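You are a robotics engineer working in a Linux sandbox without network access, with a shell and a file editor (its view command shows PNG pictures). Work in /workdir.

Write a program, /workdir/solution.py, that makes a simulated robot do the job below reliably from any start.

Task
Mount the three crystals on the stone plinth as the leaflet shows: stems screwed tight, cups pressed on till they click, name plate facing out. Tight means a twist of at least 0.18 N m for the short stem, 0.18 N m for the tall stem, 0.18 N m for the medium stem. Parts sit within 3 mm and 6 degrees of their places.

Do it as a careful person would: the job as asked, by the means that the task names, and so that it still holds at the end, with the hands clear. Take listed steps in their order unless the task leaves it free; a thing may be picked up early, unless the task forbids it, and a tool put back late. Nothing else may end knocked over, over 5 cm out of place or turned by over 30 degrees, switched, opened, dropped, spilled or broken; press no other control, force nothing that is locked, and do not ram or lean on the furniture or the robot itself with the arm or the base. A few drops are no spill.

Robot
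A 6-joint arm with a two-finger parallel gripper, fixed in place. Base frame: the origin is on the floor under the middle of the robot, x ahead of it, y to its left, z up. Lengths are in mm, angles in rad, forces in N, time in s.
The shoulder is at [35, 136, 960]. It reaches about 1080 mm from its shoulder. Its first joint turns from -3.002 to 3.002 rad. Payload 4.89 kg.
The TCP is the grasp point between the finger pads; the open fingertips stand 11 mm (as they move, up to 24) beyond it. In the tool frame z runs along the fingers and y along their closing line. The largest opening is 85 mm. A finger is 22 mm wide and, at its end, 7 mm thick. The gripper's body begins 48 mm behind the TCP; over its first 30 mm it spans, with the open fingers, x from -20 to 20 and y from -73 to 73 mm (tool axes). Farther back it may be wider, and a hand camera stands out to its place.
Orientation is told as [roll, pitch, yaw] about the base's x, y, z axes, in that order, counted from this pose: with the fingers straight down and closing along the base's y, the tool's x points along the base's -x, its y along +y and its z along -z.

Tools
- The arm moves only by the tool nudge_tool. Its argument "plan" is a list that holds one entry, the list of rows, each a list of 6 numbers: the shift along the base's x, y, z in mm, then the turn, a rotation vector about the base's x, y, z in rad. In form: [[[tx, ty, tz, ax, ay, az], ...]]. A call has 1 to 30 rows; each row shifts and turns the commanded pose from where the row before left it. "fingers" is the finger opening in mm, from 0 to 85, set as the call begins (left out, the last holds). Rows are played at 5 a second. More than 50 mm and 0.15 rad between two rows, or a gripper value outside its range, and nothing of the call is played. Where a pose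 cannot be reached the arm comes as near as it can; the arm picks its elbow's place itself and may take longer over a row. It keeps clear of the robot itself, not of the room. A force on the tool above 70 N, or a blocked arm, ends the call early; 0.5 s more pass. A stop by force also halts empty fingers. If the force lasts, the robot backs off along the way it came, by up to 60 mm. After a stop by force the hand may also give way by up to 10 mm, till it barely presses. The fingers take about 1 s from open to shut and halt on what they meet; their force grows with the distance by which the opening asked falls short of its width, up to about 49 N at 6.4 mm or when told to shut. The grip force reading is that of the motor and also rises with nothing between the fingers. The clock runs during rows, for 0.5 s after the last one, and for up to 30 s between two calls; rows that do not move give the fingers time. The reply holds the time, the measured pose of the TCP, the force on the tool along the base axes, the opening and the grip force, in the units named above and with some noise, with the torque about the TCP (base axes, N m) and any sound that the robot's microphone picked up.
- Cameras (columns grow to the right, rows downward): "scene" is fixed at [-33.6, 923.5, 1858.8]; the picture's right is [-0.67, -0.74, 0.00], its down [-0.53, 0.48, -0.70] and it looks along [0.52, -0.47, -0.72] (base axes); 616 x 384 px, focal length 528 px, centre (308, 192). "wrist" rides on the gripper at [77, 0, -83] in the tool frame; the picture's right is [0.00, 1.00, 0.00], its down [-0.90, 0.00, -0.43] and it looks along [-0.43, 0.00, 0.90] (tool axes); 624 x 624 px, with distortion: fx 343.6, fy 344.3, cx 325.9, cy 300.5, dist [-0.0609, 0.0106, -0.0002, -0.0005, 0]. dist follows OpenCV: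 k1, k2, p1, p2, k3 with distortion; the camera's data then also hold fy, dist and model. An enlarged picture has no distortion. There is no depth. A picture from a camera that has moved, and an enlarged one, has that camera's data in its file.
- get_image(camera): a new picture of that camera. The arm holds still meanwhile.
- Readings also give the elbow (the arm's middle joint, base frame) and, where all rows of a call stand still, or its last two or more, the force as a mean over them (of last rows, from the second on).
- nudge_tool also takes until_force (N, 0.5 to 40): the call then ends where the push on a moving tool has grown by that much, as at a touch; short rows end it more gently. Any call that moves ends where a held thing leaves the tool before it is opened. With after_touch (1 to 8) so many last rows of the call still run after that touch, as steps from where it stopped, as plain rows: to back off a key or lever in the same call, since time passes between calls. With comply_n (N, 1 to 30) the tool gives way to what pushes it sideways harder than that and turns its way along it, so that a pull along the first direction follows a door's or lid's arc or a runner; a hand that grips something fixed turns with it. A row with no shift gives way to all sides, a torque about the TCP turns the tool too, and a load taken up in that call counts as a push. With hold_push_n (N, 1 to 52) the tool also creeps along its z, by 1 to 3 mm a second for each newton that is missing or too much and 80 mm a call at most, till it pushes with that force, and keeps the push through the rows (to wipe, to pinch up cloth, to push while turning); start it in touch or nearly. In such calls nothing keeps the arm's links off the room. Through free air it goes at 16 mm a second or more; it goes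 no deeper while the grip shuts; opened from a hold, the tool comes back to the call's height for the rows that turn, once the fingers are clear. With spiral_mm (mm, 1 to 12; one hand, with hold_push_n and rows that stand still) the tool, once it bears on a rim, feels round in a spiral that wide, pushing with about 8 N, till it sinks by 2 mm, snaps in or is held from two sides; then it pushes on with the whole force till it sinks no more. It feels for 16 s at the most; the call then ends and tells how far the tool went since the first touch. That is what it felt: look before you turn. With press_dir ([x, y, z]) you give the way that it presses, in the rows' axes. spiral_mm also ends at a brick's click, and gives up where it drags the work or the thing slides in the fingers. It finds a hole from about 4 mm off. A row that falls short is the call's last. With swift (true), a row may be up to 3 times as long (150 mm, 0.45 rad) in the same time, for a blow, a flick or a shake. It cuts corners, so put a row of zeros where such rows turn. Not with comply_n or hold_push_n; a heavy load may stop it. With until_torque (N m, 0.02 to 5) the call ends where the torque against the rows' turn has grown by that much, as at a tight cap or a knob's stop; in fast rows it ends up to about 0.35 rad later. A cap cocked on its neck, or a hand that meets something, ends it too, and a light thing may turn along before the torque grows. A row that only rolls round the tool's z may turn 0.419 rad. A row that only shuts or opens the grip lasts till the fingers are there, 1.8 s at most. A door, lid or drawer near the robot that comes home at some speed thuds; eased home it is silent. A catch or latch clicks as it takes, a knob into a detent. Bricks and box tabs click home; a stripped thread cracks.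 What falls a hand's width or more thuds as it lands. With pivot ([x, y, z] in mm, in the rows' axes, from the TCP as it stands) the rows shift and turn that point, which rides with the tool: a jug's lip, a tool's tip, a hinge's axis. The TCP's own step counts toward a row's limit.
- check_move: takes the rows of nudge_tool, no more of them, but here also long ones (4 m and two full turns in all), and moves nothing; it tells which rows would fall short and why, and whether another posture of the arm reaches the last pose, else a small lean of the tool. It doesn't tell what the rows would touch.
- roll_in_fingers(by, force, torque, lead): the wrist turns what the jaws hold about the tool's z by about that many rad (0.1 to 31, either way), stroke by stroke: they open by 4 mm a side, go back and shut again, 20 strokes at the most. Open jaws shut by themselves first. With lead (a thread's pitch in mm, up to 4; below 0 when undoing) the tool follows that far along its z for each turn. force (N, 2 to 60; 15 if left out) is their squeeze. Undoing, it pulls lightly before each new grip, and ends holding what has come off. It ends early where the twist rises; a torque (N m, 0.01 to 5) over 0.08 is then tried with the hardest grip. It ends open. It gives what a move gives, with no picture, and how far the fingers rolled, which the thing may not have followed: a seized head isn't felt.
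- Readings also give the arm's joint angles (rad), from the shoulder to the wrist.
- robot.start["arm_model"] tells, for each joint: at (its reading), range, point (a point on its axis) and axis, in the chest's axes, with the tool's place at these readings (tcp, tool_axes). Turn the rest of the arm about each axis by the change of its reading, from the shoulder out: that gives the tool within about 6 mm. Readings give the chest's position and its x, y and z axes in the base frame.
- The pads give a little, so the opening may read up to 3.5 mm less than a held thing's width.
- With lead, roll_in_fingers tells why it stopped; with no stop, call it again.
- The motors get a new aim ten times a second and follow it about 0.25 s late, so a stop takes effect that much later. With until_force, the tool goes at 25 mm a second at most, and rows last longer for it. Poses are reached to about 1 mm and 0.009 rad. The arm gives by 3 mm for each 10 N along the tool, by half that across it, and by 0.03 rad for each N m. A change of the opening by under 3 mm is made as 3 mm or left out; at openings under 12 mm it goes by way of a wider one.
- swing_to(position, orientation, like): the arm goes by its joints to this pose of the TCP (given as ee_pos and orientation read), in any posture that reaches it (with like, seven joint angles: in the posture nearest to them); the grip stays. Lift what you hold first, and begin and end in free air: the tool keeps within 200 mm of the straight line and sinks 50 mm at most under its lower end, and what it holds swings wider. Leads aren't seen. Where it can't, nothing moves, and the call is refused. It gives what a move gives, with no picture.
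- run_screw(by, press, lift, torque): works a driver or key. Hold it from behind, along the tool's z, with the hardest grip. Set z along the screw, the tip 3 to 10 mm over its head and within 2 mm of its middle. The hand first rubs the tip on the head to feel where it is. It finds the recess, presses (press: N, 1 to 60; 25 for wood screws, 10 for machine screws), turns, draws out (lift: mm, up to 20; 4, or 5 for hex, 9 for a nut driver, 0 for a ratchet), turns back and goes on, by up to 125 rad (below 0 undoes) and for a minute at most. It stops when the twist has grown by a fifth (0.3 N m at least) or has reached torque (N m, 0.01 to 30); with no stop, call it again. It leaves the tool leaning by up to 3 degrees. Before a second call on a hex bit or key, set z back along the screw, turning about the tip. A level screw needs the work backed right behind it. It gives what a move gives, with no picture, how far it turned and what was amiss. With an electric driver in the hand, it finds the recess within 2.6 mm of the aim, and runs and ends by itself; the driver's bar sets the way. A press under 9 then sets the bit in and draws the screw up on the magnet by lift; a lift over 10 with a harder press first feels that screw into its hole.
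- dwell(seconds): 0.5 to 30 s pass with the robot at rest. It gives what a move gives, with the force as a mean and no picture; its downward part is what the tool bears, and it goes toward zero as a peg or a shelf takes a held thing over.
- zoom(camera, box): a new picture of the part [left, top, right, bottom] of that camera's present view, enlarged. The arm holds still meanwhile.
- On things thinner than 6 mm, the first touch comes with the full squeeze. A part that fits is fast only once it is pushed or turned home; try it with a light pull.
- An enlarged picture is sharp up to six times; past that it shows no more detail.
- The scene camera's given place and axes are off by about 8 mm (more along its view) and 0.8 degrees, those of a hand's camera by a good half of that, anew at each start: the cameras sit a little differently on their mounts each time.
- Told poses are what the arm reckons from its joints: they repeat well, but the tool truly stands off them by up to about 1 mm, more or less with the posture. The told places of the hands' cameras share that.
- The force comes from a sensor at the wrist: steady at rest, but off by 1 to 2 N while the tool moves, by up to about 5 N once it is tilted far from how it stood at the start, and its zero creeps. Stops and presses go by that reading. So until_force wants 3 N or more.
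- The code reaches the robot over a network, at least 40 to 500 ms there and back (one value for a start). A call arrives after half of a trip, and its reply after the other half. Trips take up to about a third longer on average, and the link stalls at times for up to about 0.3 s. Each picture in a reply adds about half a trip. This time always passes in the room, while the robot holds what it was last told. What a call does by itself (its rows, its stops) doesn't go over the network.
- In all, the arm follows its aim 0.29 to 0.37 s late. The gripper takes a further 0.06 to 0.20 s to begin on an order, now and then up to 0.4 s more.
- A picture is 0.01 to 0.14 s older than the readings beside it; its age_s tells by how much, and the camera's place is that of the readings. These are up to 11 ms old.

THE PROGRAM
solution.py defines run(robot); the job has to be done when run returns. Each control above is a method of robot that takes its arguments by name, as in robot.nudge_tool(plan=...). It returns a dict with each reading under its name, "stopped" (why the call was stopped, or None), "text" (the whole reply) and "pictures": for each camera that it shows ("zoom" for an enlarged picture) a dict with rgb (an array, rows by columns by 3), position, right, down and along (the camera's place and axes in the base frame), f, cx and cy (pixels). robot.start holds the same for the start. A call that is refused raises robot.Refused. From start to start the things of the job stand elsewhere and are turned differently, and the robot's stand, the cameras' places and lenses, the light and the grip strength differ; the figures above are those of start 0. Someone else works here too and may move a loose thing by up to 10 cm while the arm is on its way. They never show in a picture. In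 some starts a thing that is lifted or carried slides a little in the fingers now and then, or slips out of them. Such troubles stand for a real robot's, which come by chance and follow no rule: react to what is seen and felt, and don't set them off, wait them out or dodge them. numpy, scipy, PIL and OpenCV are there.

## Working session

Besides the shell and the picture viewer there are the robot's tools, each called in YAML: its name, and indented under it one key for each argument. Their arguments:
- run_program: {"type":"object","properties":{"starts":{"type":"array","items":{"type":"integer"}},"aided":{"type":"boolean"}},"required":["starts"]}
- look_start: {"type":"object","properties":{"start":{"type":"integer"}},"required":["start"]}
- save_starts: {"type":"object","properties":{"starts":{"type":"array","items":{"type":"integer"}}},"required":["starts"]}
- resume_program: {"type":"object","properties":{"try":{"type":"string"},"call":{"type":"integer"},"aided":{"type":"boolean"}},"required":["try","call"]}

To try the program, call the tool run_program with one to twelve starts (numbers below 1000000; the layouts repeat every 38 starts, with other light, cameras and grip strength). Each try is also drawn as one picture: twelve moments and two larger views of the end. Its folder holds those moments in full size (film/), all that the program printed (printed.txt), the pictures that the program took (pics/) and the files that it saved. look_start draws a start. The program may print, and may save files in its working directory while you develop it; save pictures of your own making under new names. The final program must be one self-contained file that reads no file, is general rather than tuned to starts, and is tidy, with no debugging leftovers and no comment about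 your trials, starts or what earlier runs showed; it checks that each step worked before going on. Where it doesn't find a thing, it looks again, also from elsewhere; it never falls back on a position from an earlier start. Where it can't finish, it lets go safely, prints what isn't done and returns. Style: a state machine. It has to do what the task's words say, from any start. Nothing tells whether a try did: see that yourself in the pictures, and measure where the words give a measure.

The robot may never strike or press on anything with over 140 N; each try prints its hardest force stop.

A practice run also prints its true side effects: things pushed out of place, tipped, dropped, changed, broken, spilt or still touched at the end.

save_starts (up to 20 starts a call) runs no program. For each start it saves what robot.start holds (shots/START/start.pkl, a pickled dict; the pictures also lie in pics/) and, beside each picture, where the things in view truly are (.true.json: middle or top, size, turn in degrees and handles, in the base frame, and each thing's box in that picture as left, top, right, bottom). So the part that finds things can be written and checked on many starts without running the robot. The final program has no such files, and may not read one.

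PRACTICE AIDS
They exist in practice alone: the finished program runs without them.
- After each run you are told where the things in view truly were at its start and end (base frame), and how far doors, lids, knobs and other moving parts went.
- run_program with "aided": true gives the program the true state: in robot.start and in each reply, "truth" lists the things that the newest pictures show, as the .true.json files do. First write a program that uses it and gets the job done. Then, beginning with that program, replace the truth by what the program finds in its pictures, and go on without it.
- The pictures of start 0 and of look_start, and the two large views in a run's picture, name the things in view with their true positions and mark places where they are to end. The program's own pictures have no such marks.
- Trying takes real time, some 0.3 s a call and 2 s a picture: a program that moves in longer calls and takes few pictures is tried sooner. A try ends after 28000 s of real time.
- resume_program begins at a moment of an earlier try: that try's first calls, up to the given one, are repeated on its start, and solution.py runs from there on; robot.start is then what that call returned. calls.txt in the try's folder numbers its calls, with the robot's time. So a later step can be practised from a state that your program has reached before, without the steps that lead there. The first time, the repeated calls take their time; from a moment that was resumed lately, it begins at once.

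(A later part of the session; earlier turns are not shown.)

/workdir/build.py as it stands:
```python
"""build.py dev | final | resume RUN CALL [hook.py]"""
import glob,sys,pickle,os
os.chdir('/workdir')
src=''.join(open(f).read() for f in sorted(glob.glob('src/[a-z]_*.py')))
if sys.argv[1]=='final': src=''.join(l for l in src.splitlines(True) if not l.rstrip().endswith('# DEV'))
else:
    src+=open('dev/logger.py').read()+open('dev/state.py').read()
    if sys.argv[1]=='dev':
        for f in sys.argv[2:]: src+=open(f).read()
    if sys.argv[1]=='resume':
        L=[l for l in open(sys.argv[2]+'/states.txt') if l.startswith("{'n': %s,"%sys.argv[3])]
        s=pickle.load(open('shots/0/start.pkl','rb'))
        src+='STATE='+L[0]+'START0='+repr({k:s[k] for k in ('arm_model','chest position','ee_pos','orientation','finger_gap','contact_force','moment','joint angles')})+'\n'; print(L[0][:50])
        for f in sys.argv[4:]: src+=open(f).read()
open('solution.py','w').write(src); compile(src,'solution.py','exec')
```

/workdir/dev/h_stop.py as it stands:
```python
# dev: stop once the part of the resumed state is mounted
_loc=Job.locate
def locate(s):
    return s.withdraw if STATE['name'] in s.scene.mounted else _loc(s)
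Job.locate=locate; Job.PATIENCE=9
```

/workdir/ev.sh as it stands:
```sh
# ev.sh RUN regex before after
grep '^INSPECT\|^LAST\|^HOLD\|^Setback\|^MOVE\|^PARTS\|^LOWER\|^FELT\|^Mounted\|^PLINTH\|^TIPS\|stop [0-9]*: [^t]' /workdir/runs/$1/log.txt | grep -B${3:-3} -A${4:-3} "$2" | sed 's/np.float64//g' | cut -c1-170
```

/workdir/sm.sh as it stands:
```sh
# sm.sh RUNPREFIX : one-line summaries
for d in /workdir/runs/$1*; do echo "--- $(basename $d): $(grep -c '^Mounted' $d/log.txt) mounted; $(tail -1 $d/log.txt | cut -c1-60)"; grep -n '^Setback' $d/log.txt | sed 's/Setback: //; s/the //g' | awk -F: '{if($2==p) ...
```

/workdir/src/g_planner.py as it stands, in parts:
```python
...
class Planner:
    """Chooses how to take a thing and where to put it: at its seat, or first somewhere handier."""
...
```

```bash
cd /workdir && grep -n "== .*name plate" runs/044_start61/log.txt | head -30; cat > dev/h_bench.py <<'EOF'
# dev: force the name plate to be stood on the bare bench
_purp=Planner.purposes
def purposes(s,name,mount,shun):
    for k,p in enumerate(_purp(s,name,mount,shun)):
        if name=='name plate' and k==(2 if mount else 1): continue
        yield p
Planner.purposes=purposes
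EOF
python build.py resume runs/044_start61 796 dev/h_bench.py dev/h_stop.py
```

```text
1039:== decide name plate (call 692, cpu 136, real 1793)
1042:== grasp name plate (call 692, cpu 140, real 1797)
1052:== carry name plate (call 699, cpu 140, real 1809)
1056:== recover name plate (call 701, cpu 140, real 1812)
1057:== search name plate (call 701, cpu 140, real 1812)
1108:== locate name plate (call 738, cpu 142, real 1854)
1116:== decide name plate (call 744, cpu 143, real 1864)
1119:== grasp name plate (call 744, cpu 148, real 1870)
1129:== carry name plate (call 751, cpu 148, real 1883)
1133:== recover name plate (call 753, cpu 149, real 1889)
1134:== search name plate (call 753, cpu 149, real 1889)
1185:== locate name plate (call 790, cpu 194, real 1984)
1193:== decide name plate (call 796, cpu 195, real 2006)
1196:== grasp name plate (call 796, cpu 214, real 2024)
1212:== carry name plate (call 807, cpu 214, real 2047)
1216:== set_down name plate (call 809, cpu 214, real 2055)
1222:== locate name plate (call 813, cpu 214, real 2064)
1231:== decide name plate (call 820, cpu 215, real 2074)
1234:== grasp name plate (call 820, cpu 238, real 2097)
1252:== recover name plate (call 833, cpu 238, real 2122)
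1253:== locate name plate (call 833, cpu 238, real 2122)
1262:== decide name plate (call 840, cpu 238, real 2131)
1265:== grasp name plate (call 840, cpu 265, real 2159)
1281:== carry name plate (call 851, cpu 266, real 2184)
1286:== set_down name plate (call 854, cpu 266, real 2193)
1293:== locate name plate (call 859, cpu 266, real 2201)
1302:== decide name plate (call 866, cpu 266, real 2209)
1305:== grasp name plate (call 866, cpu 285, real 2228)
1315:== carry name plate (call 873, cpu 285, real 2244)
1318:== set_down name plate (call 875, cpu 286, real 2251)
{'n': 796, 'state': 'decide', 'poses': {'plinth': 
```

resume_program:
  try: "044_start61"
  call: 796
  aided: true

```text
start 61: the program ran to its end; ended at 1976 s after 92 calls; force stops 0; side effects: none; picture: runs/046_start61/film.png
truly, at the start (base frame, mm): stone plinth middle [794.0, -84.0, 764.0], turned 90.0 degrees; step plate middle [579.0, -76.0, 761.0], turned -70.0 degrees; name plate middle [825.0, -366.0, 765.0], turned -81.0 degrees; rose quartz ball middle [545.0, -245.0, 764.0], turned 29.0 degrees; amethyst point middle [809.0, -258.0, 751.0], turned 26.0 degrees; selenite tower middle [573.0, -322.0, 774.0], turned -29.0 degrees; short stem middle [850.0, 233.0, 753.0], turned -45.0 degrees; claw cup middle [602.0, 141.0, 767.0], turned -113.0 degrees; tall stem middle [680.0, -76.0, 753.0], turned -94.0 degrees; deep cup middle [753.0, 264.0, 756.0], turned 90.0 degrees; medium stem middle [641.0, 315.0, 753.0], turned -167.0 degrees; wide cup middle [687.0, 24.0, 750.0], turned -79.0 degrees; plate rest middle [579.0, -76.0, 749.0], turned -70.0 degrees; peg board middle [661.0, 148.0, 749.0], turned -90.0 degrees
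truly, at the end (base frame, mm): stone plinth middle [794.0, -83.0, 764.0], turned 90.0 degrees; step plate middle [781.0, -83.0, 776.0], turned -91.0 degrees; name plate middle [830.0, -84.0, 789.0], turned 89.0 degrees; rose quartz ball middle [779.0, -163.0, 864.0], turned 44.0 degrees; amethyst point middle [780.0, -83.0, 931.0], turned 30.0 degrees; selenite tower middle [781.0, -4.0, 897.0], turned 3.0 degrees; short stem middle [779.0, -163.0, 806.0], turned 98.0 degrees; claw cup middle [779.0, -163.0, 841.0], turned -150.0 degrees; tall stem middle [780.0, -83.0, 833.0], turned 124.0 degrees; deep cup middle [780.0, -83.0, 895.0], turned 64.0 degrees; medium stem middle [781.0, -3.0, 818.0], turned 138.0 degrees; wide cup middle [781.0, -3.0, 860.0], turned -107.0 degrees; plate rest middle [579.0, -76.0, 749.0], turned -70.0 degrees; peg board middle [661.0, 148.0, 749.0], turned -90.0 degrees
```

```bash
cd /workdir && grep '^INSPECT\|^LAST\|^HOLD\|^Setback\|^MOVE\|^PARTS\|^LOWER\|^FELT\|^Mounted\|^PLINTH\|^TIPS\|^==' runs/046_start61/log.txt | sed 's/np.float64//g' | cut -c1-170
```

```text
== decide name plate (call 796, cpu 1, real 1188)
== grasp name plate (call 796, cpu 23, real 1210)
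MOVE name plate False w 30 slant 7 open 46 merit 14.7 [ 654. -244.  741.] 0.0
LAST LOOK name plate 0.0 0.93 err[0.5,0.7,0.1] tilt 89/90 yaw-0.2
HOLD name plate stay 0.89 0.4 slid 0.91 1.1 held: err[0.4,0.2,-0.9] tilt 89/90 yaw+0.6 seen: err[0.8,0.4,-1.0] tilt 89/90 yaw+0.6
== carry name plate (call 807, cpu 23, real 1233)
HOLD name plate stay 0.9 0.4 slid 0.91 0.5 held: err[0.3,-0.3,-1.0] tilt 90/91 yaw-0.1 seen: err[0.6,-0.1,-1.2] tilt 90/91 yaw-0.1
== set_down name plate (call 809, cpu 24, real 1240)
LOWERED name plate 4.9
== locate name plate (call 813, cpu 24, real 1247)
INSPECT name plate 0.85 [ 0.3  0.8 -0.1] err[-0.0,0.5,0.1] tilt 91/90 yaw-0.1
== decide name plate (call 820, cpu 24, real 1254)
== grasp name plate (call 820, cpu 55, real 1286)
MOVE name plate False w 30 slant 38 open 46 merit 10.4 [ 600. -262.  784.] 0.0
LAST LOOK name plate 0.5 0.92 err[-0.0,0.5,0.1] tilt 91/90 yaw-0.1
HOLD name plate stay 0.69 0.6 slid 0.74 1.2 held: err[0.1,-0.1,-0.9] tilt 91/90 yaw+1.1 seen: err[0.1,-0.1,-0.5] tilt 91/90 yaw+1.1
== carry name plate (call 831, cpu 56, real 1313)
HOLD name plate stay 0.76 0.1 slid 0.79 1.7 held: err[-0.6,0.8,-0.7] tilt 90/91 yaw+69.6 seen: err[-0.2,0.8,-0.8] tilt 90/91 yaw+58.3
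== set_down name plate (call 833, cpu 56, real 1319)
LOWERED name plate 1.0
== locate name plate (call 838, cpu 56, real 1327)
INSPECT name plate 0.88 [ 0.1 -0.5 -0.4] err[-0.1,0.7,-0.4] tilt 90/90 yaw-151.2
== decide name plate (call 845, cpu 56, real 1334)
== grasp name plate (call 845, cpu 57, real 1335)
MOVE name plate False w 3 slant 38 open 19 merit 12.3 [ 569. -266.  739.] 1.0
LAST LOOK name plate 0.4 0.91 err[-0.1,0.7,-0.4] tilt 90/90 yaw-151.2
== carry name plate (call 853, cpu 57, real 1346)
== set_down name plate (call 854, cpu 57, real 1351)
LOWERED name plate 5.2
== locate name plate (call 859, cpu 57, real 1359)
INSPECT name plate 0.88 [-0.3  0.3 -0. ] err[-0.3,0.2,0.2] tilt 0/0 yaw+0.0
== decide name plate (call 866, cpu 58, real 1366)
== grasp name plate (call 866, cpu 61, real 1369)
MOVE name plate True w 3 slant 7 open 19 merit 6.3 [830. -83. 773.] 1.0
LAST LOOK name plate 0.1 0.86 err[-0.3,0.2,0.2] tilt 0/0 yaw+0.0
== carry name plate (call 873, cpu 61, real 1379)
== insert name plate (call 875, cpu 61, real 1389)
PLINTH 0.63 0.5 err[0.5,-0.1,-0.5] tilt 0/0 yaw-0.5
LOWERED name plate 1.4
== release name plate (call 878, cpu 61, real 1397)
== locate name plate (call 880, cpu 61, real 1399)
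INSPECT name plate 0.74 [0.1 0.3 0.4] err[0.5,0.9,-0.6] tilt 0/0 yaw+0.4
== decide name plate (call 887, cpu 62, real 1407)
Mounted: name plate.
== locate name plate (call 887, cpu 62, real 1407)
== withdraw name plate (call 887, cpu 62, real 1407)
```

View /workdir/runs/046_start61/film.png

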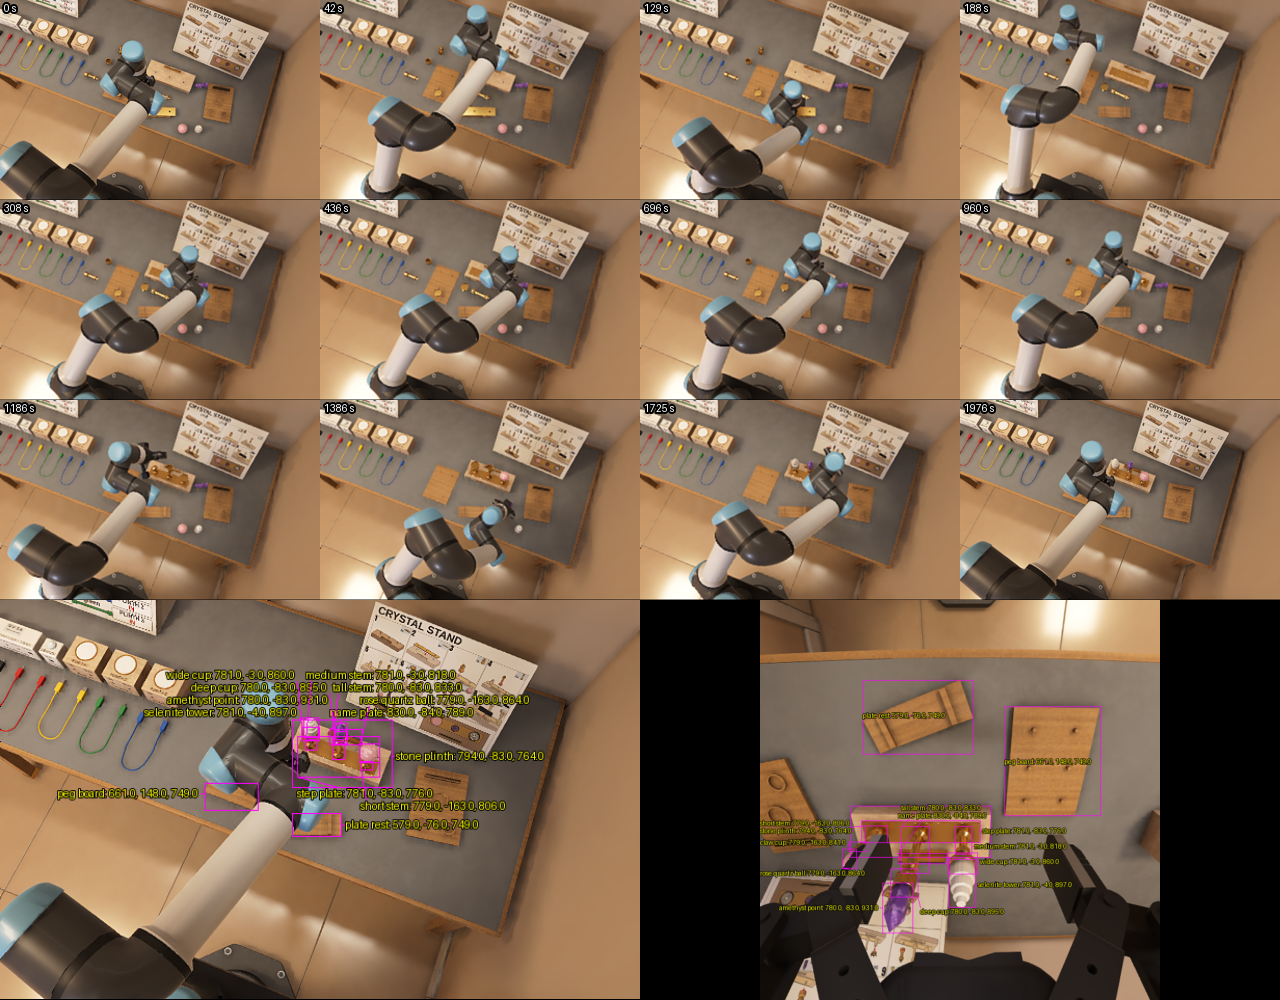

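```bash
cd /workdir && cp -r src dev/src_046 && python build.py dev && df -h . | tail -1 && du -sh runs
```

```text
/dev/vda        252G  4.1G   78G   6% /
2.6G	runs
```

run_program:
  starts: [76,81,82,83,84,85,86,87,88,89]
  aided: true

```text
start 76: the program ran to its end; ended at 1490 s after 760 calls; force stops 0; side effects: none; picture: runs/047_start76/film.png
truly, at the start (base frame, mm): stone plinth middle [781.0, 266.0, 764.0], turned -83.0 degrees; step plate middle [639.0, 263.0, 761.0], turned -68.0 degrees; name plate middle [812.0, 29.0, 765.0], turned -89.0 degrees; rose quartz ball middle [650.0, -35.0, 774.0], turned 91.0 degrees; amethyst point middle [842.0, -109.0, 778.0], turned 43.0 degrees; selenite tower middle [881.0, -93.0, 759.0], turned 24.0 degrees; short stem middle [577.0, 424.0, 753.0], turned -108.0 degrees; claw cup middle [599.0, 521.0, 757.0], turned 3.0 degrees; tall stem middle [827.0, 667.0, 753.0], turned 146.0 degrees; deep cup middle [744.0, 437.0, 756.0], turned 179.0 degrees; medium stem middle [698.0, 657.0, 753.0], turned -166.0 degrees; wide cup middle [833.0, 535.0, 760.0], turned -66.0 degrees
truly, at the end (base frame, mm): stone plinth middle [780.0, 266.0, 764.0], turned -83.0 degrees; step plate middle [794.0, 268.0, 776.0], turned -83.0 degrees; name plate middle [745.0, 262.0, 789.0], turned -83.0 degrees; rose quartz ball middle [784.0, 348.0, 864.0], turned 128.0 degrees; amethyst point middle [795.0, 268.0, 931.0], turned 37.0 degrees; selenite tower middle [805.0, 189.0, 897.0], turned -79.0 degrees; short stem middle [784.0, 348.0, 806.0], turned 110.0 degrees; claw cup middle [784.0, 348.0, 841.0], turned -23.0 degrees; tall stem middle [794.0, 268.0, 833.0], turned 118.0 degrees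; deep cup middle [794.0, 268.0, 895.0], turned 175.0 degrees; medium stem middle [805.0, 189.0, 818.0], turned -60.0 degrees; wide cup middle [805.0, 189.0, 860.0], turned -85.0 degrees

start 81: the program ran to its end; ended at 1725 s after 766 calls; force stops 0; side effects: none; picture: runs/047_start81/film.png
truly, at the start (base frame, mm): stone plinth middle [723.0, 226.0, 764.0], turned -92.0 degrees; step plate middle [589.0, 223.0, 761.0], turned -84.0 degrees; name plate middle [747.0, -53.0, 765.0], turned -92.0 degrees; rose quartz ball middle [684.0, 51.0, 764.0], turned 90.0 degrees; amethyst point middle [535.0, 21.0, 778.0], turned -122.0 degrees; selenite tower middle [814.0, -34.0, 774.0], turned 86.0 degrees; short stem middle [828.0, 263.0, 753.0], turned -28.0 degrees; claw cup middle [872.0, 470.0, 757.0], turned -160.0 degrees; tall stem middle [639.0, 570.0, 758.0], turned 148.0 degrees; deep cup middle [653.0, 396.0, 756.0], turned -16.0 degrees; medium stem middle [742.0, 499.0, 763.0], turned -166.0 degrees; wide cup middle [881.0, 342.0, 750.0], turned 3.0 degrees; crystal board middle [672.0, -51.0, 749.0], turned -92.0 degrees
truly, at the end (base frame, mm): stone plinth middle [723.0, 226.0, 764.0], turned -92.0 degrees; step plate middle [737.0, 226.0, 776.0], turned -91.0 degrees; name plate middle [687.0, 227.0, 789.0], turned -92.0 degrees; rose quartz ball middle [739.0, 306.0, 864.0], turned 88.0 degrees; amethyst point middle [737.0, 227.0, 931.0], turned -107.0 degrees; selenite tower middle [734.0, 145.0, 897.0], turned 105.0 degrees; short stem middle [739.0, 306.0, 806.0], turned 83.0 degrees; claw cup middle [739.0, 306.0, 841.0], turned -180.0 degrees; tall stem middle [737.0, 226.0, 833.0], turned -139.0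 degrees; deep cup middle [737.0, 226.0, 895.0], turned -44.0 degrees; medium stem middle [735.0, 146.0, 818.0], turned -150.0 degrees; wide cup middle [735.0, 146.0, 860.0], turned 18.0 degrees; crystal board middle [673.0, -50.0, 749.0], turned -92.0 degrees

start 82: the program ran to its end; ended at 2216 s after 1042 calls; force stops 0; side effects: none; picture: runs/047_start82/film.png
truly, at the start (base frame, mm): stone plinth middle [740.0, 280.0, 764.0], turned -90.0 degrees; step plate middle [589.0, 280.0, 761.0], turned -89.0 degrees; name plate middle [782.0, 24.0, 765.0], turned -95.0 degrees; rose quartz ball middle [827.0, 18.0, 764.0], turned 82.0 degrees; amethyst point middle [540.0, 132.0, 778.0], turned -118.0 degrees; selenite tower middle [879.0, 200.0, 774.0], turned -142.0 degrees; short stem middle [547.0, 616.0, 753.0], turned -67.0 degrees; claw cup middle [634.0, 648.0, 757.0], turned -109.0 degrees; tall stem middle [649.0, 410.0, 753.0], turned -59.0 degrees; deep cup middle [519.0, 458.0, 756.0], turned -84.0 degrees; medium stem middle [770.0, 526.0, 763.0], turned 0.0 degrees; wide cup middle [866.0, 323.0, 750.0], turned -51.0 degrees; crystal board middle [707.0, 31.0, 749.0], turned -95.0 degrees; plate rest middle [590.0, 280.0, 749.0], turned -90.0 degrees
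truly, at the end (base frame, mm): stone plinth middle [740.0, 280.0, 764.0], turned -90.0 degrees; step plate middle [754.0, 280.0, 776.0], turned -90.0 degrees; name plate middle [704.0, 280.0, 789.0], turned -90.0 degrees; rose quartz ball middle [754.0, 360.0, 864.0], turned 112.0 degrees; amethyst point middle [754.0, 280.0, 931.0], turned 75.0 degrees; selenite tower middle [754.0, 200.0, 897.0], turned -132.0 degrees; short stem middle [754.0, 360.0, 806.0], turned 89.0 degrees; claw cup middle [754.0, 360.0, 841.0], turned -90.0 degrees; tall stem middle [754.0, 280.0, 833.0], turned 95.0 degrees; deep cup middle [754.0, 280.0, 895.0], turned -96.0 degrees; medium stem middle [754.0, 200.0, 818.0], turned -91.0 degrees; wide cup middle [754.0, 200.0, 860.0], turned -64.0 degrees; crystal board middle [707.0, 31.0, 749.0], turned -95.0 degrees; plate rest middle [590.0, 280.0, 749.0], turned -90.0 degrees

start 83: the program ran to its end; ended at 1420 s after 673 calls; force stops 0; side effects: none; picture: runs/047_start83/film.png
truly, at the start (base frame, mm): stone plinth middle [786.0, 299.0, 764.0], turned -91.0 degrees; step plate middle [665.0, 280.0, 761.0], turned -87.0 degrees; name plate middle [789.0, 43.0, 765.0], turned -88.0 degrees; rose quartz ball middle [593.0, 119.0, 764.0], turned 35.0 degrees; amethyst point middle [690.0, -73.0, 778.0], turned 78.0 degrees; selenite tower middle [604.0, -79.0, 774.0], turned 55.0 degrees; short stem middle [619.0, 623.0, 753.0], turned -47.0 degrees; claw cup middle [935.0, 469.0, 757.0], turned -98.0 degrees; tall stem middle [647.0, 410.0, 754.0], turned 87.0 degrees; deep cup middle [882.0, 283.0, 756.0], turned 63.0 degrees; medium stem middle [711.0, 522.0, 763.0], turned 169.0 degrees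; wide cup middle [577.0, 506.0, 750.0], turned 124.0 degrees
truly, at the end (base frame, mm): stone plinth middle [786.0, 299.0, 764.0], turned -91.0 degrees; step plate middle [800.0, 300.0, 776.0], turned -91.0 degrees; name plate middle [750.0, 300.0, 789.0], turned -91.0 degrees; rose quartz ball middle [801.0, 379.0, 864.0], turned 50.0 degrees; amethyst point middle [800.0, 299.0, 931.0], turned 104.0 degrees; selenite tower middle [799.0, 219.0, 897.0], turned 93.0 degrees; short stem middle [801.0, 379.0, 806.0], turned -139.0 degrees; claw cup middle [801.0, 379.0, 841.0], turned -91.0 degrees; tall stem middle [800.0, 299.0, 833.0], turned 7.0 degrees; deep cup middle [800.0, 299.0, 895.0], turned 59.0 degrees; medium stem middle [799.0, 219.0, 818.0], turned 177.0 degrees; wide cup middle [799.0, 219.0, 860.0], turned 109.0 degrees

start 84: the program ran to its end; ended at 1580 s after 716 calls; force stops 0; side effects: none; picture: runs/047_start84/film.png
truly, at the start (base frame, mm): stone plinth middle [772.0, 79.0, 764.0], turned -95.0 degrees; step plate middle [630.0, 45.0, 761.0], turned -97.0 degrees; name plate middle [785.0, -207.0, 765.0], turned -92.0 degrees; rose quartz ball middle [619.0, -209.0, 774.0], turned -167.0 degrees; amethyst point middle [722.0, -324.0, 751.0], turned -41.0 degrees; selenite tower middle [893.0, -206.0, 774.0], turned 86.0 degrees; short stem middle [553.0, 204.0, 753.0], turned -142.0 degrees; claw cup middle [603.0, 346.0, 757.0], turned 106.0 degrees; tall stem middle [589.0, 240.0, 754.0], turned 37.0 degrees; deep cup middle [755.0, 464.0, 756.0], turned -177.0 degrees; medium stem middle [691.0, 483.0, 753.0], turned -159.0 degrees; wide cup middle [888.0, 37.0, 750.0], turned -155.0 degrees
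truly, at the end (base frame, mm): stone plinth middle [772.0, 79.0, 764.0], turned -95.0 degrees; step plate middle [787.0, 77.0, 776.0], turned -95.0 degrees; name plate middle [736.0, 81.0, 789.0], turned -95.0 degrees; rose quartz ball middle [793.0, 157.0, 864.0], turned -142.0 degrees; amethyst point middle [786.0, 77.0, 931.0], turned -80.0 degrees; selenite tower middle [780.0, -2.0, 897.0], turned 91.0 degrees; short stem middle [793.0, 157.0, 806.0], turned -84.0 degrees; claw cup middle [793.0, 157.0, 841.0], turned 86.0 degrees; tall stem middle [786.0, 77.0, 833.0], turned -74.0 degrees; deep cup middle [786.0, 77.0, 895.0], turned 163.0 degrees; medium stem middle [780.0, -2.0, 818.0], turned 136.0 degrees; wide cup middle [780.0, -2.0, 860.0], turned -136.0 degrees

start 85: the program ran to its end; ended at 1421 s after 702 calls; force stops 0; side effects: none; picture: runs/047_start85/film.png
truly, at the start (base frame, mm): stone plinth middle [828.0, 320.0, 764.0], turned 90.0 degrees; step plate middle [614.0, 229.0, 761.0], turned -68.0 degrees; name plate middle [765.0, 25.0, 765.0], turned -90.0 degrees; rose quartz ball middle [841.0, 93.0, 764.0], turned 14.0 degrees; amethyst point middle [606.0, -82.0, 778.0], turned -155.0 degrees; selenite tower middle [697.0, -118.0, 774.0], turned -55.0 degrees; short stem middle [733.0, 642.0, 762.0], turned 58.0 degrees; claw cup middle [576.0, 403.0, 757.0], turned 45.0 degrees; tall stem middle [685.0, 385.0, 753.0], turned -22.0 degrees; deep cup middle [586.0, 639.0, 756.0], turned -81.0 degrees; medium stem middle [733.0, 313.0, 753.0], turned -138.0 degrees; wide cup middle [539.0, 528.0, 750.0], turned -13.0 degrees; plate rest middle [614.0, 229.0, 749.0], turned -68.0 degrees
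truly, at the end (base frame, mm): stone plinth middle [827.0, 320.0, 764.0], turned 90.0 degrees; step plate middle [814.0, 320.0, 776.0], turned -90.0 degrees; name plate middle [863.0, 320.0, 789.0], turned 90.0 degrees; rose quartz ball middle [814.0, 240.0, 864.0], turned 28.0 degrees; amethyst point middle [814.0, 320.0, 931.0], turned -150.0 degrees; selenite tower middle [814.0, 400.0, 897.0], turned 9.0 degrees; short stem middle [814.0, 240.0, 806.0], turned -20.0 degrees; claw cup middle [814.0, 240.0, 841.0], turned 30.0 degrees; tall stem middle [813.0, 320.0, 833.0], turned -164.0 degrees; deep cup middle [813.0, 320.0, 895.0], turned -105.0 degrees; medium stem middle [813.0, 400.0, 818.0], turned 137.0 degrees; wide cup middle [813.0, 400.0, 860.0], turned -40.0 degrees; plate rest middle [614.0, 229.0, 749.0], turned -68.0 degrees

start 86: the program ran to its end; ended at 2235 s after 1068 calls; force stops 0; side effects: none; picture: runs/047_start86/film.png
truly, at the start (base frame, mm): stone plinth middle [904.0, 251.0, 764.0], turned 95.0 degrees; step plate middle [667.0, 258.0, 761.0], turned -80.0 degrees; name plate middle [814.0, -28.0, 765.0], turned -103.0 degrees; rose quartz ball middle [776.0, 131.0, 764.0], turned 129.0 degrees; amethyst point middle [761.0, 233.0, 778.0], turned 152.0 degrees; selenite tower middle [917.0, 66.0, 774.0], turned -173.0 degrees; short stem middle [594.0, 315.0, 753.0], turned -103.0 degrees; claw cup middle [724.0, 490.0, 767.0], turned -166.0 degrees; tall stem middle [778.0, 414.0, 757.0], turned -34.0 degrees; deep cup middle [641.0, 489.0, 756.0], turned 174.0 degrees; medium stem middle [706.0, 422.0, 753.0], turned -51.0 degrees; wide cup middle [730.0, 563.0, 760.0], turned 162.0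 degrees; plate rest middle [667.0, 258.0, 749.0], turned -80.0 degrees
truly, at the end (base frame, mm): stone plinth middle [904.0, 251.0, 764.0], turned 95.0 degrees; step plate middle [891.0, 250.0, 776.0], turned -85.0 degrees; name plate middle [652.0, 642.0, 755.0], turned 0.0 degrees; rose quartz ball middle [898.0, 170.0, 864.0], turned 134.0 degrees; amethyst point middle [890.0, 249.0, 931.0], turned 155.0 degrees; selenite tower middle [883.0, 329.0, 897.0], turned -153.0 degrees; short stem middle [898.0, 170.0, 806.0], turned 89.0 degrees; claw cup middle [898.0, 170.0, 841.0], turned 156.0 degrees; tall stem middle [890.0, 249.0, 833.0], turned 124.0 degrees; deep cup middle [890.0, 249.0, 895.0], turned 149.0 degrees; medium stem middle [883.0, 329.0, 818.0], turned 161.0 degrees; wide cup middle [883.0, 329.0, 860.0], turned 137.0 degrees; plate rest middle [667.0, 258.0, 749.0], turned -80.0 degrees

start 87: the program ran to its end; ended at 1624 s after 812 calls; force stops 0; side effects: none; picture: runs/047_start87/film.png
truly, at the start (base frame, mm): stone plinth middle [754.0, 220.0, 764.0], turned -96.0 degrees; step plate middle [570.0, 250.0, 761.0], turned -82.0 degrees; name plate middle [801.0, -17.0, 765.0], turned -95.0 degrees; rose quartz ball middle [536.0, -51.0, 764.0], turned 135.0 degrees; amethyst point middle [644.0, 113.0, 778.0], turned -85.0 degrees; selenite tower middle [713.0, -152.0, 774.0], turned 31.0 degrees; short stem middle [847.0, 558.0, 753.0], turned 159.0 degrees; claw cup middle [708.0, 603.0, 757.0], turned 153.0 degrees; tall stem middle [653.0, 338.0, 753.0], turned 81.0 degrees; deep cup middle [601.0, 530.0, 766.0], turned -87.0 degrees; medium stem middle [608.0, 609.0, 753.0], turned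 156.0 degrees; wide cup middle [796.0, 409.0, 755.0], turned 70.0 degrees; plate rest middle [570.0, 250.0, 749.0], turned -82.0 degrees; crystal board middle [727.0, -10.0, 749.0], turned -95.0 degrees; peg board middle [690.0, 485.0, 749.0], turned -90.0 degrees
truly, at the end (base frame, mm): stone plinth middle [754.0, 220.0, 764.0], turned -97.0 degrees; step plate middle [768.0, 219.0, 776.0], turned -96.0 degrees; name plate middle [719.0, 225.0, 789.0], turned -96.0 degrees; rose quartz ball middle [777.0, 298.0, 864.0], turned 174.0 degrees; amethyst point middle [769.0, 218.0, 931.0], turned -81.0 degrees; selenite tower middle [759.0, 139.0, 897.0], turned 60.0 degrees; short stem middle [777.0, 298.0, 806.0], turned -22.0 degrees; claw cup middle [777.0, 298.0, 841.0], turned 54.0 degrees; tall stem middle [768.0, 218.0, 833.0], turned -63.0 degrees; deep cup middle [768.0, 218.0, 895.0], turned -113.0 degrees; medium stem middle [759.0, 139.0, 818.0], turned 116.0 degrees; wide cup middle [759.0, 139.0, 860.0], turned 90.0 degrees; plate rest middle [570.0, 250.0, 749.0], turned -82.0 degrees; crystal board middle [727.0, -10.0, 749.0], turned -95.0 degrees; peg board middle [690.0, 485.0, 749.0], turned -90.0 degrees

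start 88: the program ran to its end; ended at 1464 s after 729 calls; force stops 0; side effects: none; picture: runs/047_start88/film.png
truly, at the start (base frame, mm): stone plinth middle [669.0, 168.0, 764.0], turned -94.0 degrees; step plate middle [556.0, 166.0, 761.0], turned -87.0 degrees; name plate middle [715.0, -75.0, 765.0], turned -90.0 degrees; rose quartz ball middle [649.0, -197.0, 764.0], turned -66.0 degrees; amethyst point middle [488.0, 114.0, 778.0], turned 95.0 degrees; selenite tower middle [671.0, 16.0, 778.0], turned -82.0 degrees; short stem middle [802.0, 414.0, 753.0], turned 106.0 degrees; claw cup middle [787.0, 87.0, 757.0], turned 157.0 degrees; tall stem middle [558.0, 299.0, 754.0], turned 115.0 degrees; deep cup middle [507.0, 562.0, 756.0], turned -102.0 degrees; medium stem middle [480.0, 440.0, 753.0], turned 137.0 degrees; wide cup middle [691.0, 354.0, 750.0], turned 38.0 degrees; crystal board middle [640.0, -75.0, 749.0], turned -90.0 degrees
truly, at the end (base frame, mm): stone plinth middle [668.0, 168.0, 764.0], turned -94.0 degrees; step plate middle [682.0, 167.0, 776.0], turned -94.0 degrees; name plate middle [632.0, 171.0, 789.0], turned -94.0 degrees; rose quartz ball middle [688.0, 247.0, 864.0], turned -26.0 degrees; amethyst point middle [683.0, 167.0, 931.0], turned 101.0 degrees; selenite tower middle [676.0, 87.0, 897.0], turned -87.0 degrees; short stem middle [688.0, 247.0, 806.0], turned 132.0 degrees; tall stem middle [682.0, 167.0, 833.0], turned -15.0 degrees; deep cup middle [682.0, 167.0, 895.0], turned -136.0 degrees; medium stem middle [677.0, 87.0, 818.0], turned -30.0 degrees; wide cup middle [677.0, 87.0, 860.0], turned 80.0 degrees; crystal board middle [640.0, -75.0, 749.0], turned -90.0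 degrees

start 89: the program ran to its end; ended at 1376 s after 663 calls; force stops 0; side effects: none; picture: runs/047_start89/film.png
truly, at the start (base frame, mm): stone plinth middle [418.0, -723.0, 764.0], turned 70.0 degrees; step plate middle [286.0, -630.0, 761.0], turned -132.0 degrees; name plate middle [204.0, -932.0, 765.0], turned -135.0 degrees; rose quartz ball middle [245.0, -527.0, 764.0], turned 164.0 degrees; amethyst point middle [327.0, -888.0, 778.0], turned 154.0 degrees; selenite tower middle [97.0, -725.0, 774.0], turned -106.0 degrees; short stem middle [640.0, -605.0, 753.0], turned -104.0 degrees; claw cup middle [543.0, -580.0, 767.0], turned -120.0 degrees; tall stem middle [615.0, -563.0, 759.0], turned -67.0 degrees; deep cup middle [436.0, -391.0, 756.0], turned -20.0 degrees; medium stem middle [362.0, -485.0, 753.0], turned 107.0 degrees; wide cup middle [704.0, -498.0, 750.0], turned 67.0 degrees; plate rest middle [286.0, -630.0, 749.0], turned -132.0 degrees
truly, at the end (base frame, mm): stone plinth middle [418.0, -723.0, 764.0], turned 69.0 degrees; step plate middle [405.0, -719.0, 776.0], turned -110.0 degrees; name plate middle [452.0, -736.0, 789.0], turned 70.0 degrees; rose quartz ball middle [377.0, -793.0, 864.0], turned 174.0 degrees; amethyst point middle [404.0, -718.0, 931.0], turned 159.0 degrees; selenite tower middle [433.0, -643.0, 897.0], turned -84.0 degrees; short stem middle [377.0, -793.0, 806.0], turned 21.0 degrees; claw cup middle [377.0, -793.0, 841.0], turned -140.0 degrees; tall stem middle [405.0, -718.0, 833.0], turned -142.0 degrees; deep cup middle [405.0, -718.0, 895.0], turned -56.0 degrees; medium stem middle [433.0, -643.0, 818.0], turned 109.0 degrees; wide cup middle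 [433.0, -643.0, 860.0], turned 52.0 degrees; plate rest middle [286.0, -630.0, 749.0], turned -132.0 degrees
```

```bash
cd /workdir && ./sm.sh 047 | cut -c1-200
```

```text
--- 047_start76: 11 mounted; The crystal stand is complete.
--- 047_start81: 11 mounted; The crystal stand is complete.
482:medium stem did not go in.
531:medium stem left fingers.
--- 047_start82: 11 mounted; The crystal stand is complete.
143:short stem left fingers.
257:short stem is no longer where it was.
269:short stem is not where it was.
695:medium stem left fingers.
1239:amethyst point left fingers. x2
--- 047_start83: 11 mounted; The crystal stand is complete.
--- 047_start84: 11 mounted; The crystal stand is complete.
--- 047_start85: 11 mounted; The crystal stand is complete.
999:name plate is no longer where it was.
--- 047_start86: 10 mounted; Not done: name plate.
--- 047_start87: 11 mounted; The crystal stand is complete.
317:tall stem is no longer where it was.
329:tall stem is not where it was.
1070:amethyst point slid in fingers.
--- 047_start88: 11 mounted; The crystal stand is complete.
96:step plate slid in fingers.
--- 047_start89: 11 mounted; The crystal stand is complete.
```

```bash
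cd /workdir && ./ev.sh 047_start86 'Mounted: selenite' 0 40
```

```text
Mounted: selenite tower.
INSPECT name plate 0.9 [ 0.  -0.4 -0. ] err[-0.5,-0.2,-1.0] tilt 0/0 yaw-0.1
MOVE name plate False w 3 slant 0 open 19 merit 20.9 [778. 137. 739.] 1.0
LAST LOOK name plate 0.0 0.89 err[-0.5,-0.2,-1.0] tilt 0/0 yaw-0.1
LOWERED name plate 4.0
INSPECT name plate 0.89 [0.2 0.1 0.3] err[-0.3,-0.6,-0.6] tilt 0/0 yaw-0.0
MOVE name plate False w 3 slant 0 open 19 merit 21.5 [778. 137. 739.] 1.0
LAST LOOK name plate 0.3 0.82 err[-0.3,-0.6,-0.6] tilt 0/0 yaw-0.0
LOWERED name plate 4.1
INSPECT name plate 0.74 [-0.  -0.   0.2] err[0.3,-0.9,-0.6] tilt 0/0 yaw+0.1
MOVE name plate False w 3 slant 0 open 19 merit 20.2 [778. 245. 739.] 1.0
LAST LOOK name plate 0.4 0.86 err[0.3,-0.9,-0.6] tilt 0/0 yaw+0.1
LOWERED name plate 4.3
INSPECT name plate 0.83 [-0.1  0.2  0.1] err[-0.4,-0.2,-0.5] tilt 0/0 yaw-0.3
MOVE name plate False w 3 slant 0 open 19 merit 21.8 [778. 245. 739.] 1.0
LAST LOOK name plate 0.3 0.87 err[-0.4,-0.2,-0.5] tilt 0/0 yaw-0.3
LOWERED name plate 4.4
INSPECT name plate 0.88 [-0.   0.  -0.1] err[0.0,-0.5,-0.6] tilt 0/0 yaw-0.2
MOVE name plate False w 3 slant 0 open 19 merit 20.5 [760. 371. 739.] 1.0
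LAST LOOK name plate 0.1 0.88 err[0.0,-0.5,-0.6] tilt 0/0 yaw-0.2
LOWERED name plate 4.6
INSPECT name plate 0.88 [0.2 0.4 0.2] err[-0.5,-0.3,-0.1] tilt 0/0 yaw+0.1
MOVE name plate False w 3 slant 0 open 19 merit 21.9 [760. 371. 739.] 1.0
LAST LOOK name plate 0.2 0.86 err[-0.5,-0.3,-0.1] tilt 0/0 yaw+0.1
LOWERED name plate 4.7
INSPECT name plate 0.89 [-0.   0.2 -0.5] err[0.2,0.3,-0.7] tilt 0/0 yaw+0.1
MOVE name plate False w 3 slant 0 open 19 merit 20.8 [760. 371. 739.] 1.0
LAST LOOK name plate 0.2 0.89 err[0.2,0.3,-0.7] tilt 0/0 yaw+0.1
LOWERED name plate 4.3
INSPECT name plate 0.87 [-0.1 -0.   0.3] err[0.0,-0.2,-0.3] tilt 0/0 yaw-0.1
MOVE name plate False w 3 slant 0 open 19 merit 20.8 [760. 371. 739.] 1.0
LAST LOOK name plate 0.2 0.84 err[0.0,-0.2,-0.3] tilt 0/0 yaw-0.1
LOWERED name plate 4.5
INSPECT name plate 0.88 [-0.1  0.1  0. ] err[-0.5,-0.2,-0.4] tilt 0/0 yaw+0.0
MOVE name plate False w 3 slant 0 open 19 merit 19.0 [652. 407. 739.] 1.0
LAST LOOK name plate 0.5 0.84 err[-0.5,-0.2,-0.4] tilt 0/0 yaw+0.0
LOWERED name plate 4.5
INSPECT name plate 0.79 [-0.2 -0.6  0.4] err[-0.5,0.0,-0.0] tilt 0/0 yaw-0.3
MOVE name plate False w 3 slant 0 open 19 merit 21.8 [652. 407. 739.] 1.0
LAST LOOK name plate 0.3 0.84 err[-0.5,0.0,-0.0] tilt 0/0 yaw-0.3
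LOWERED name plate 4.8
```

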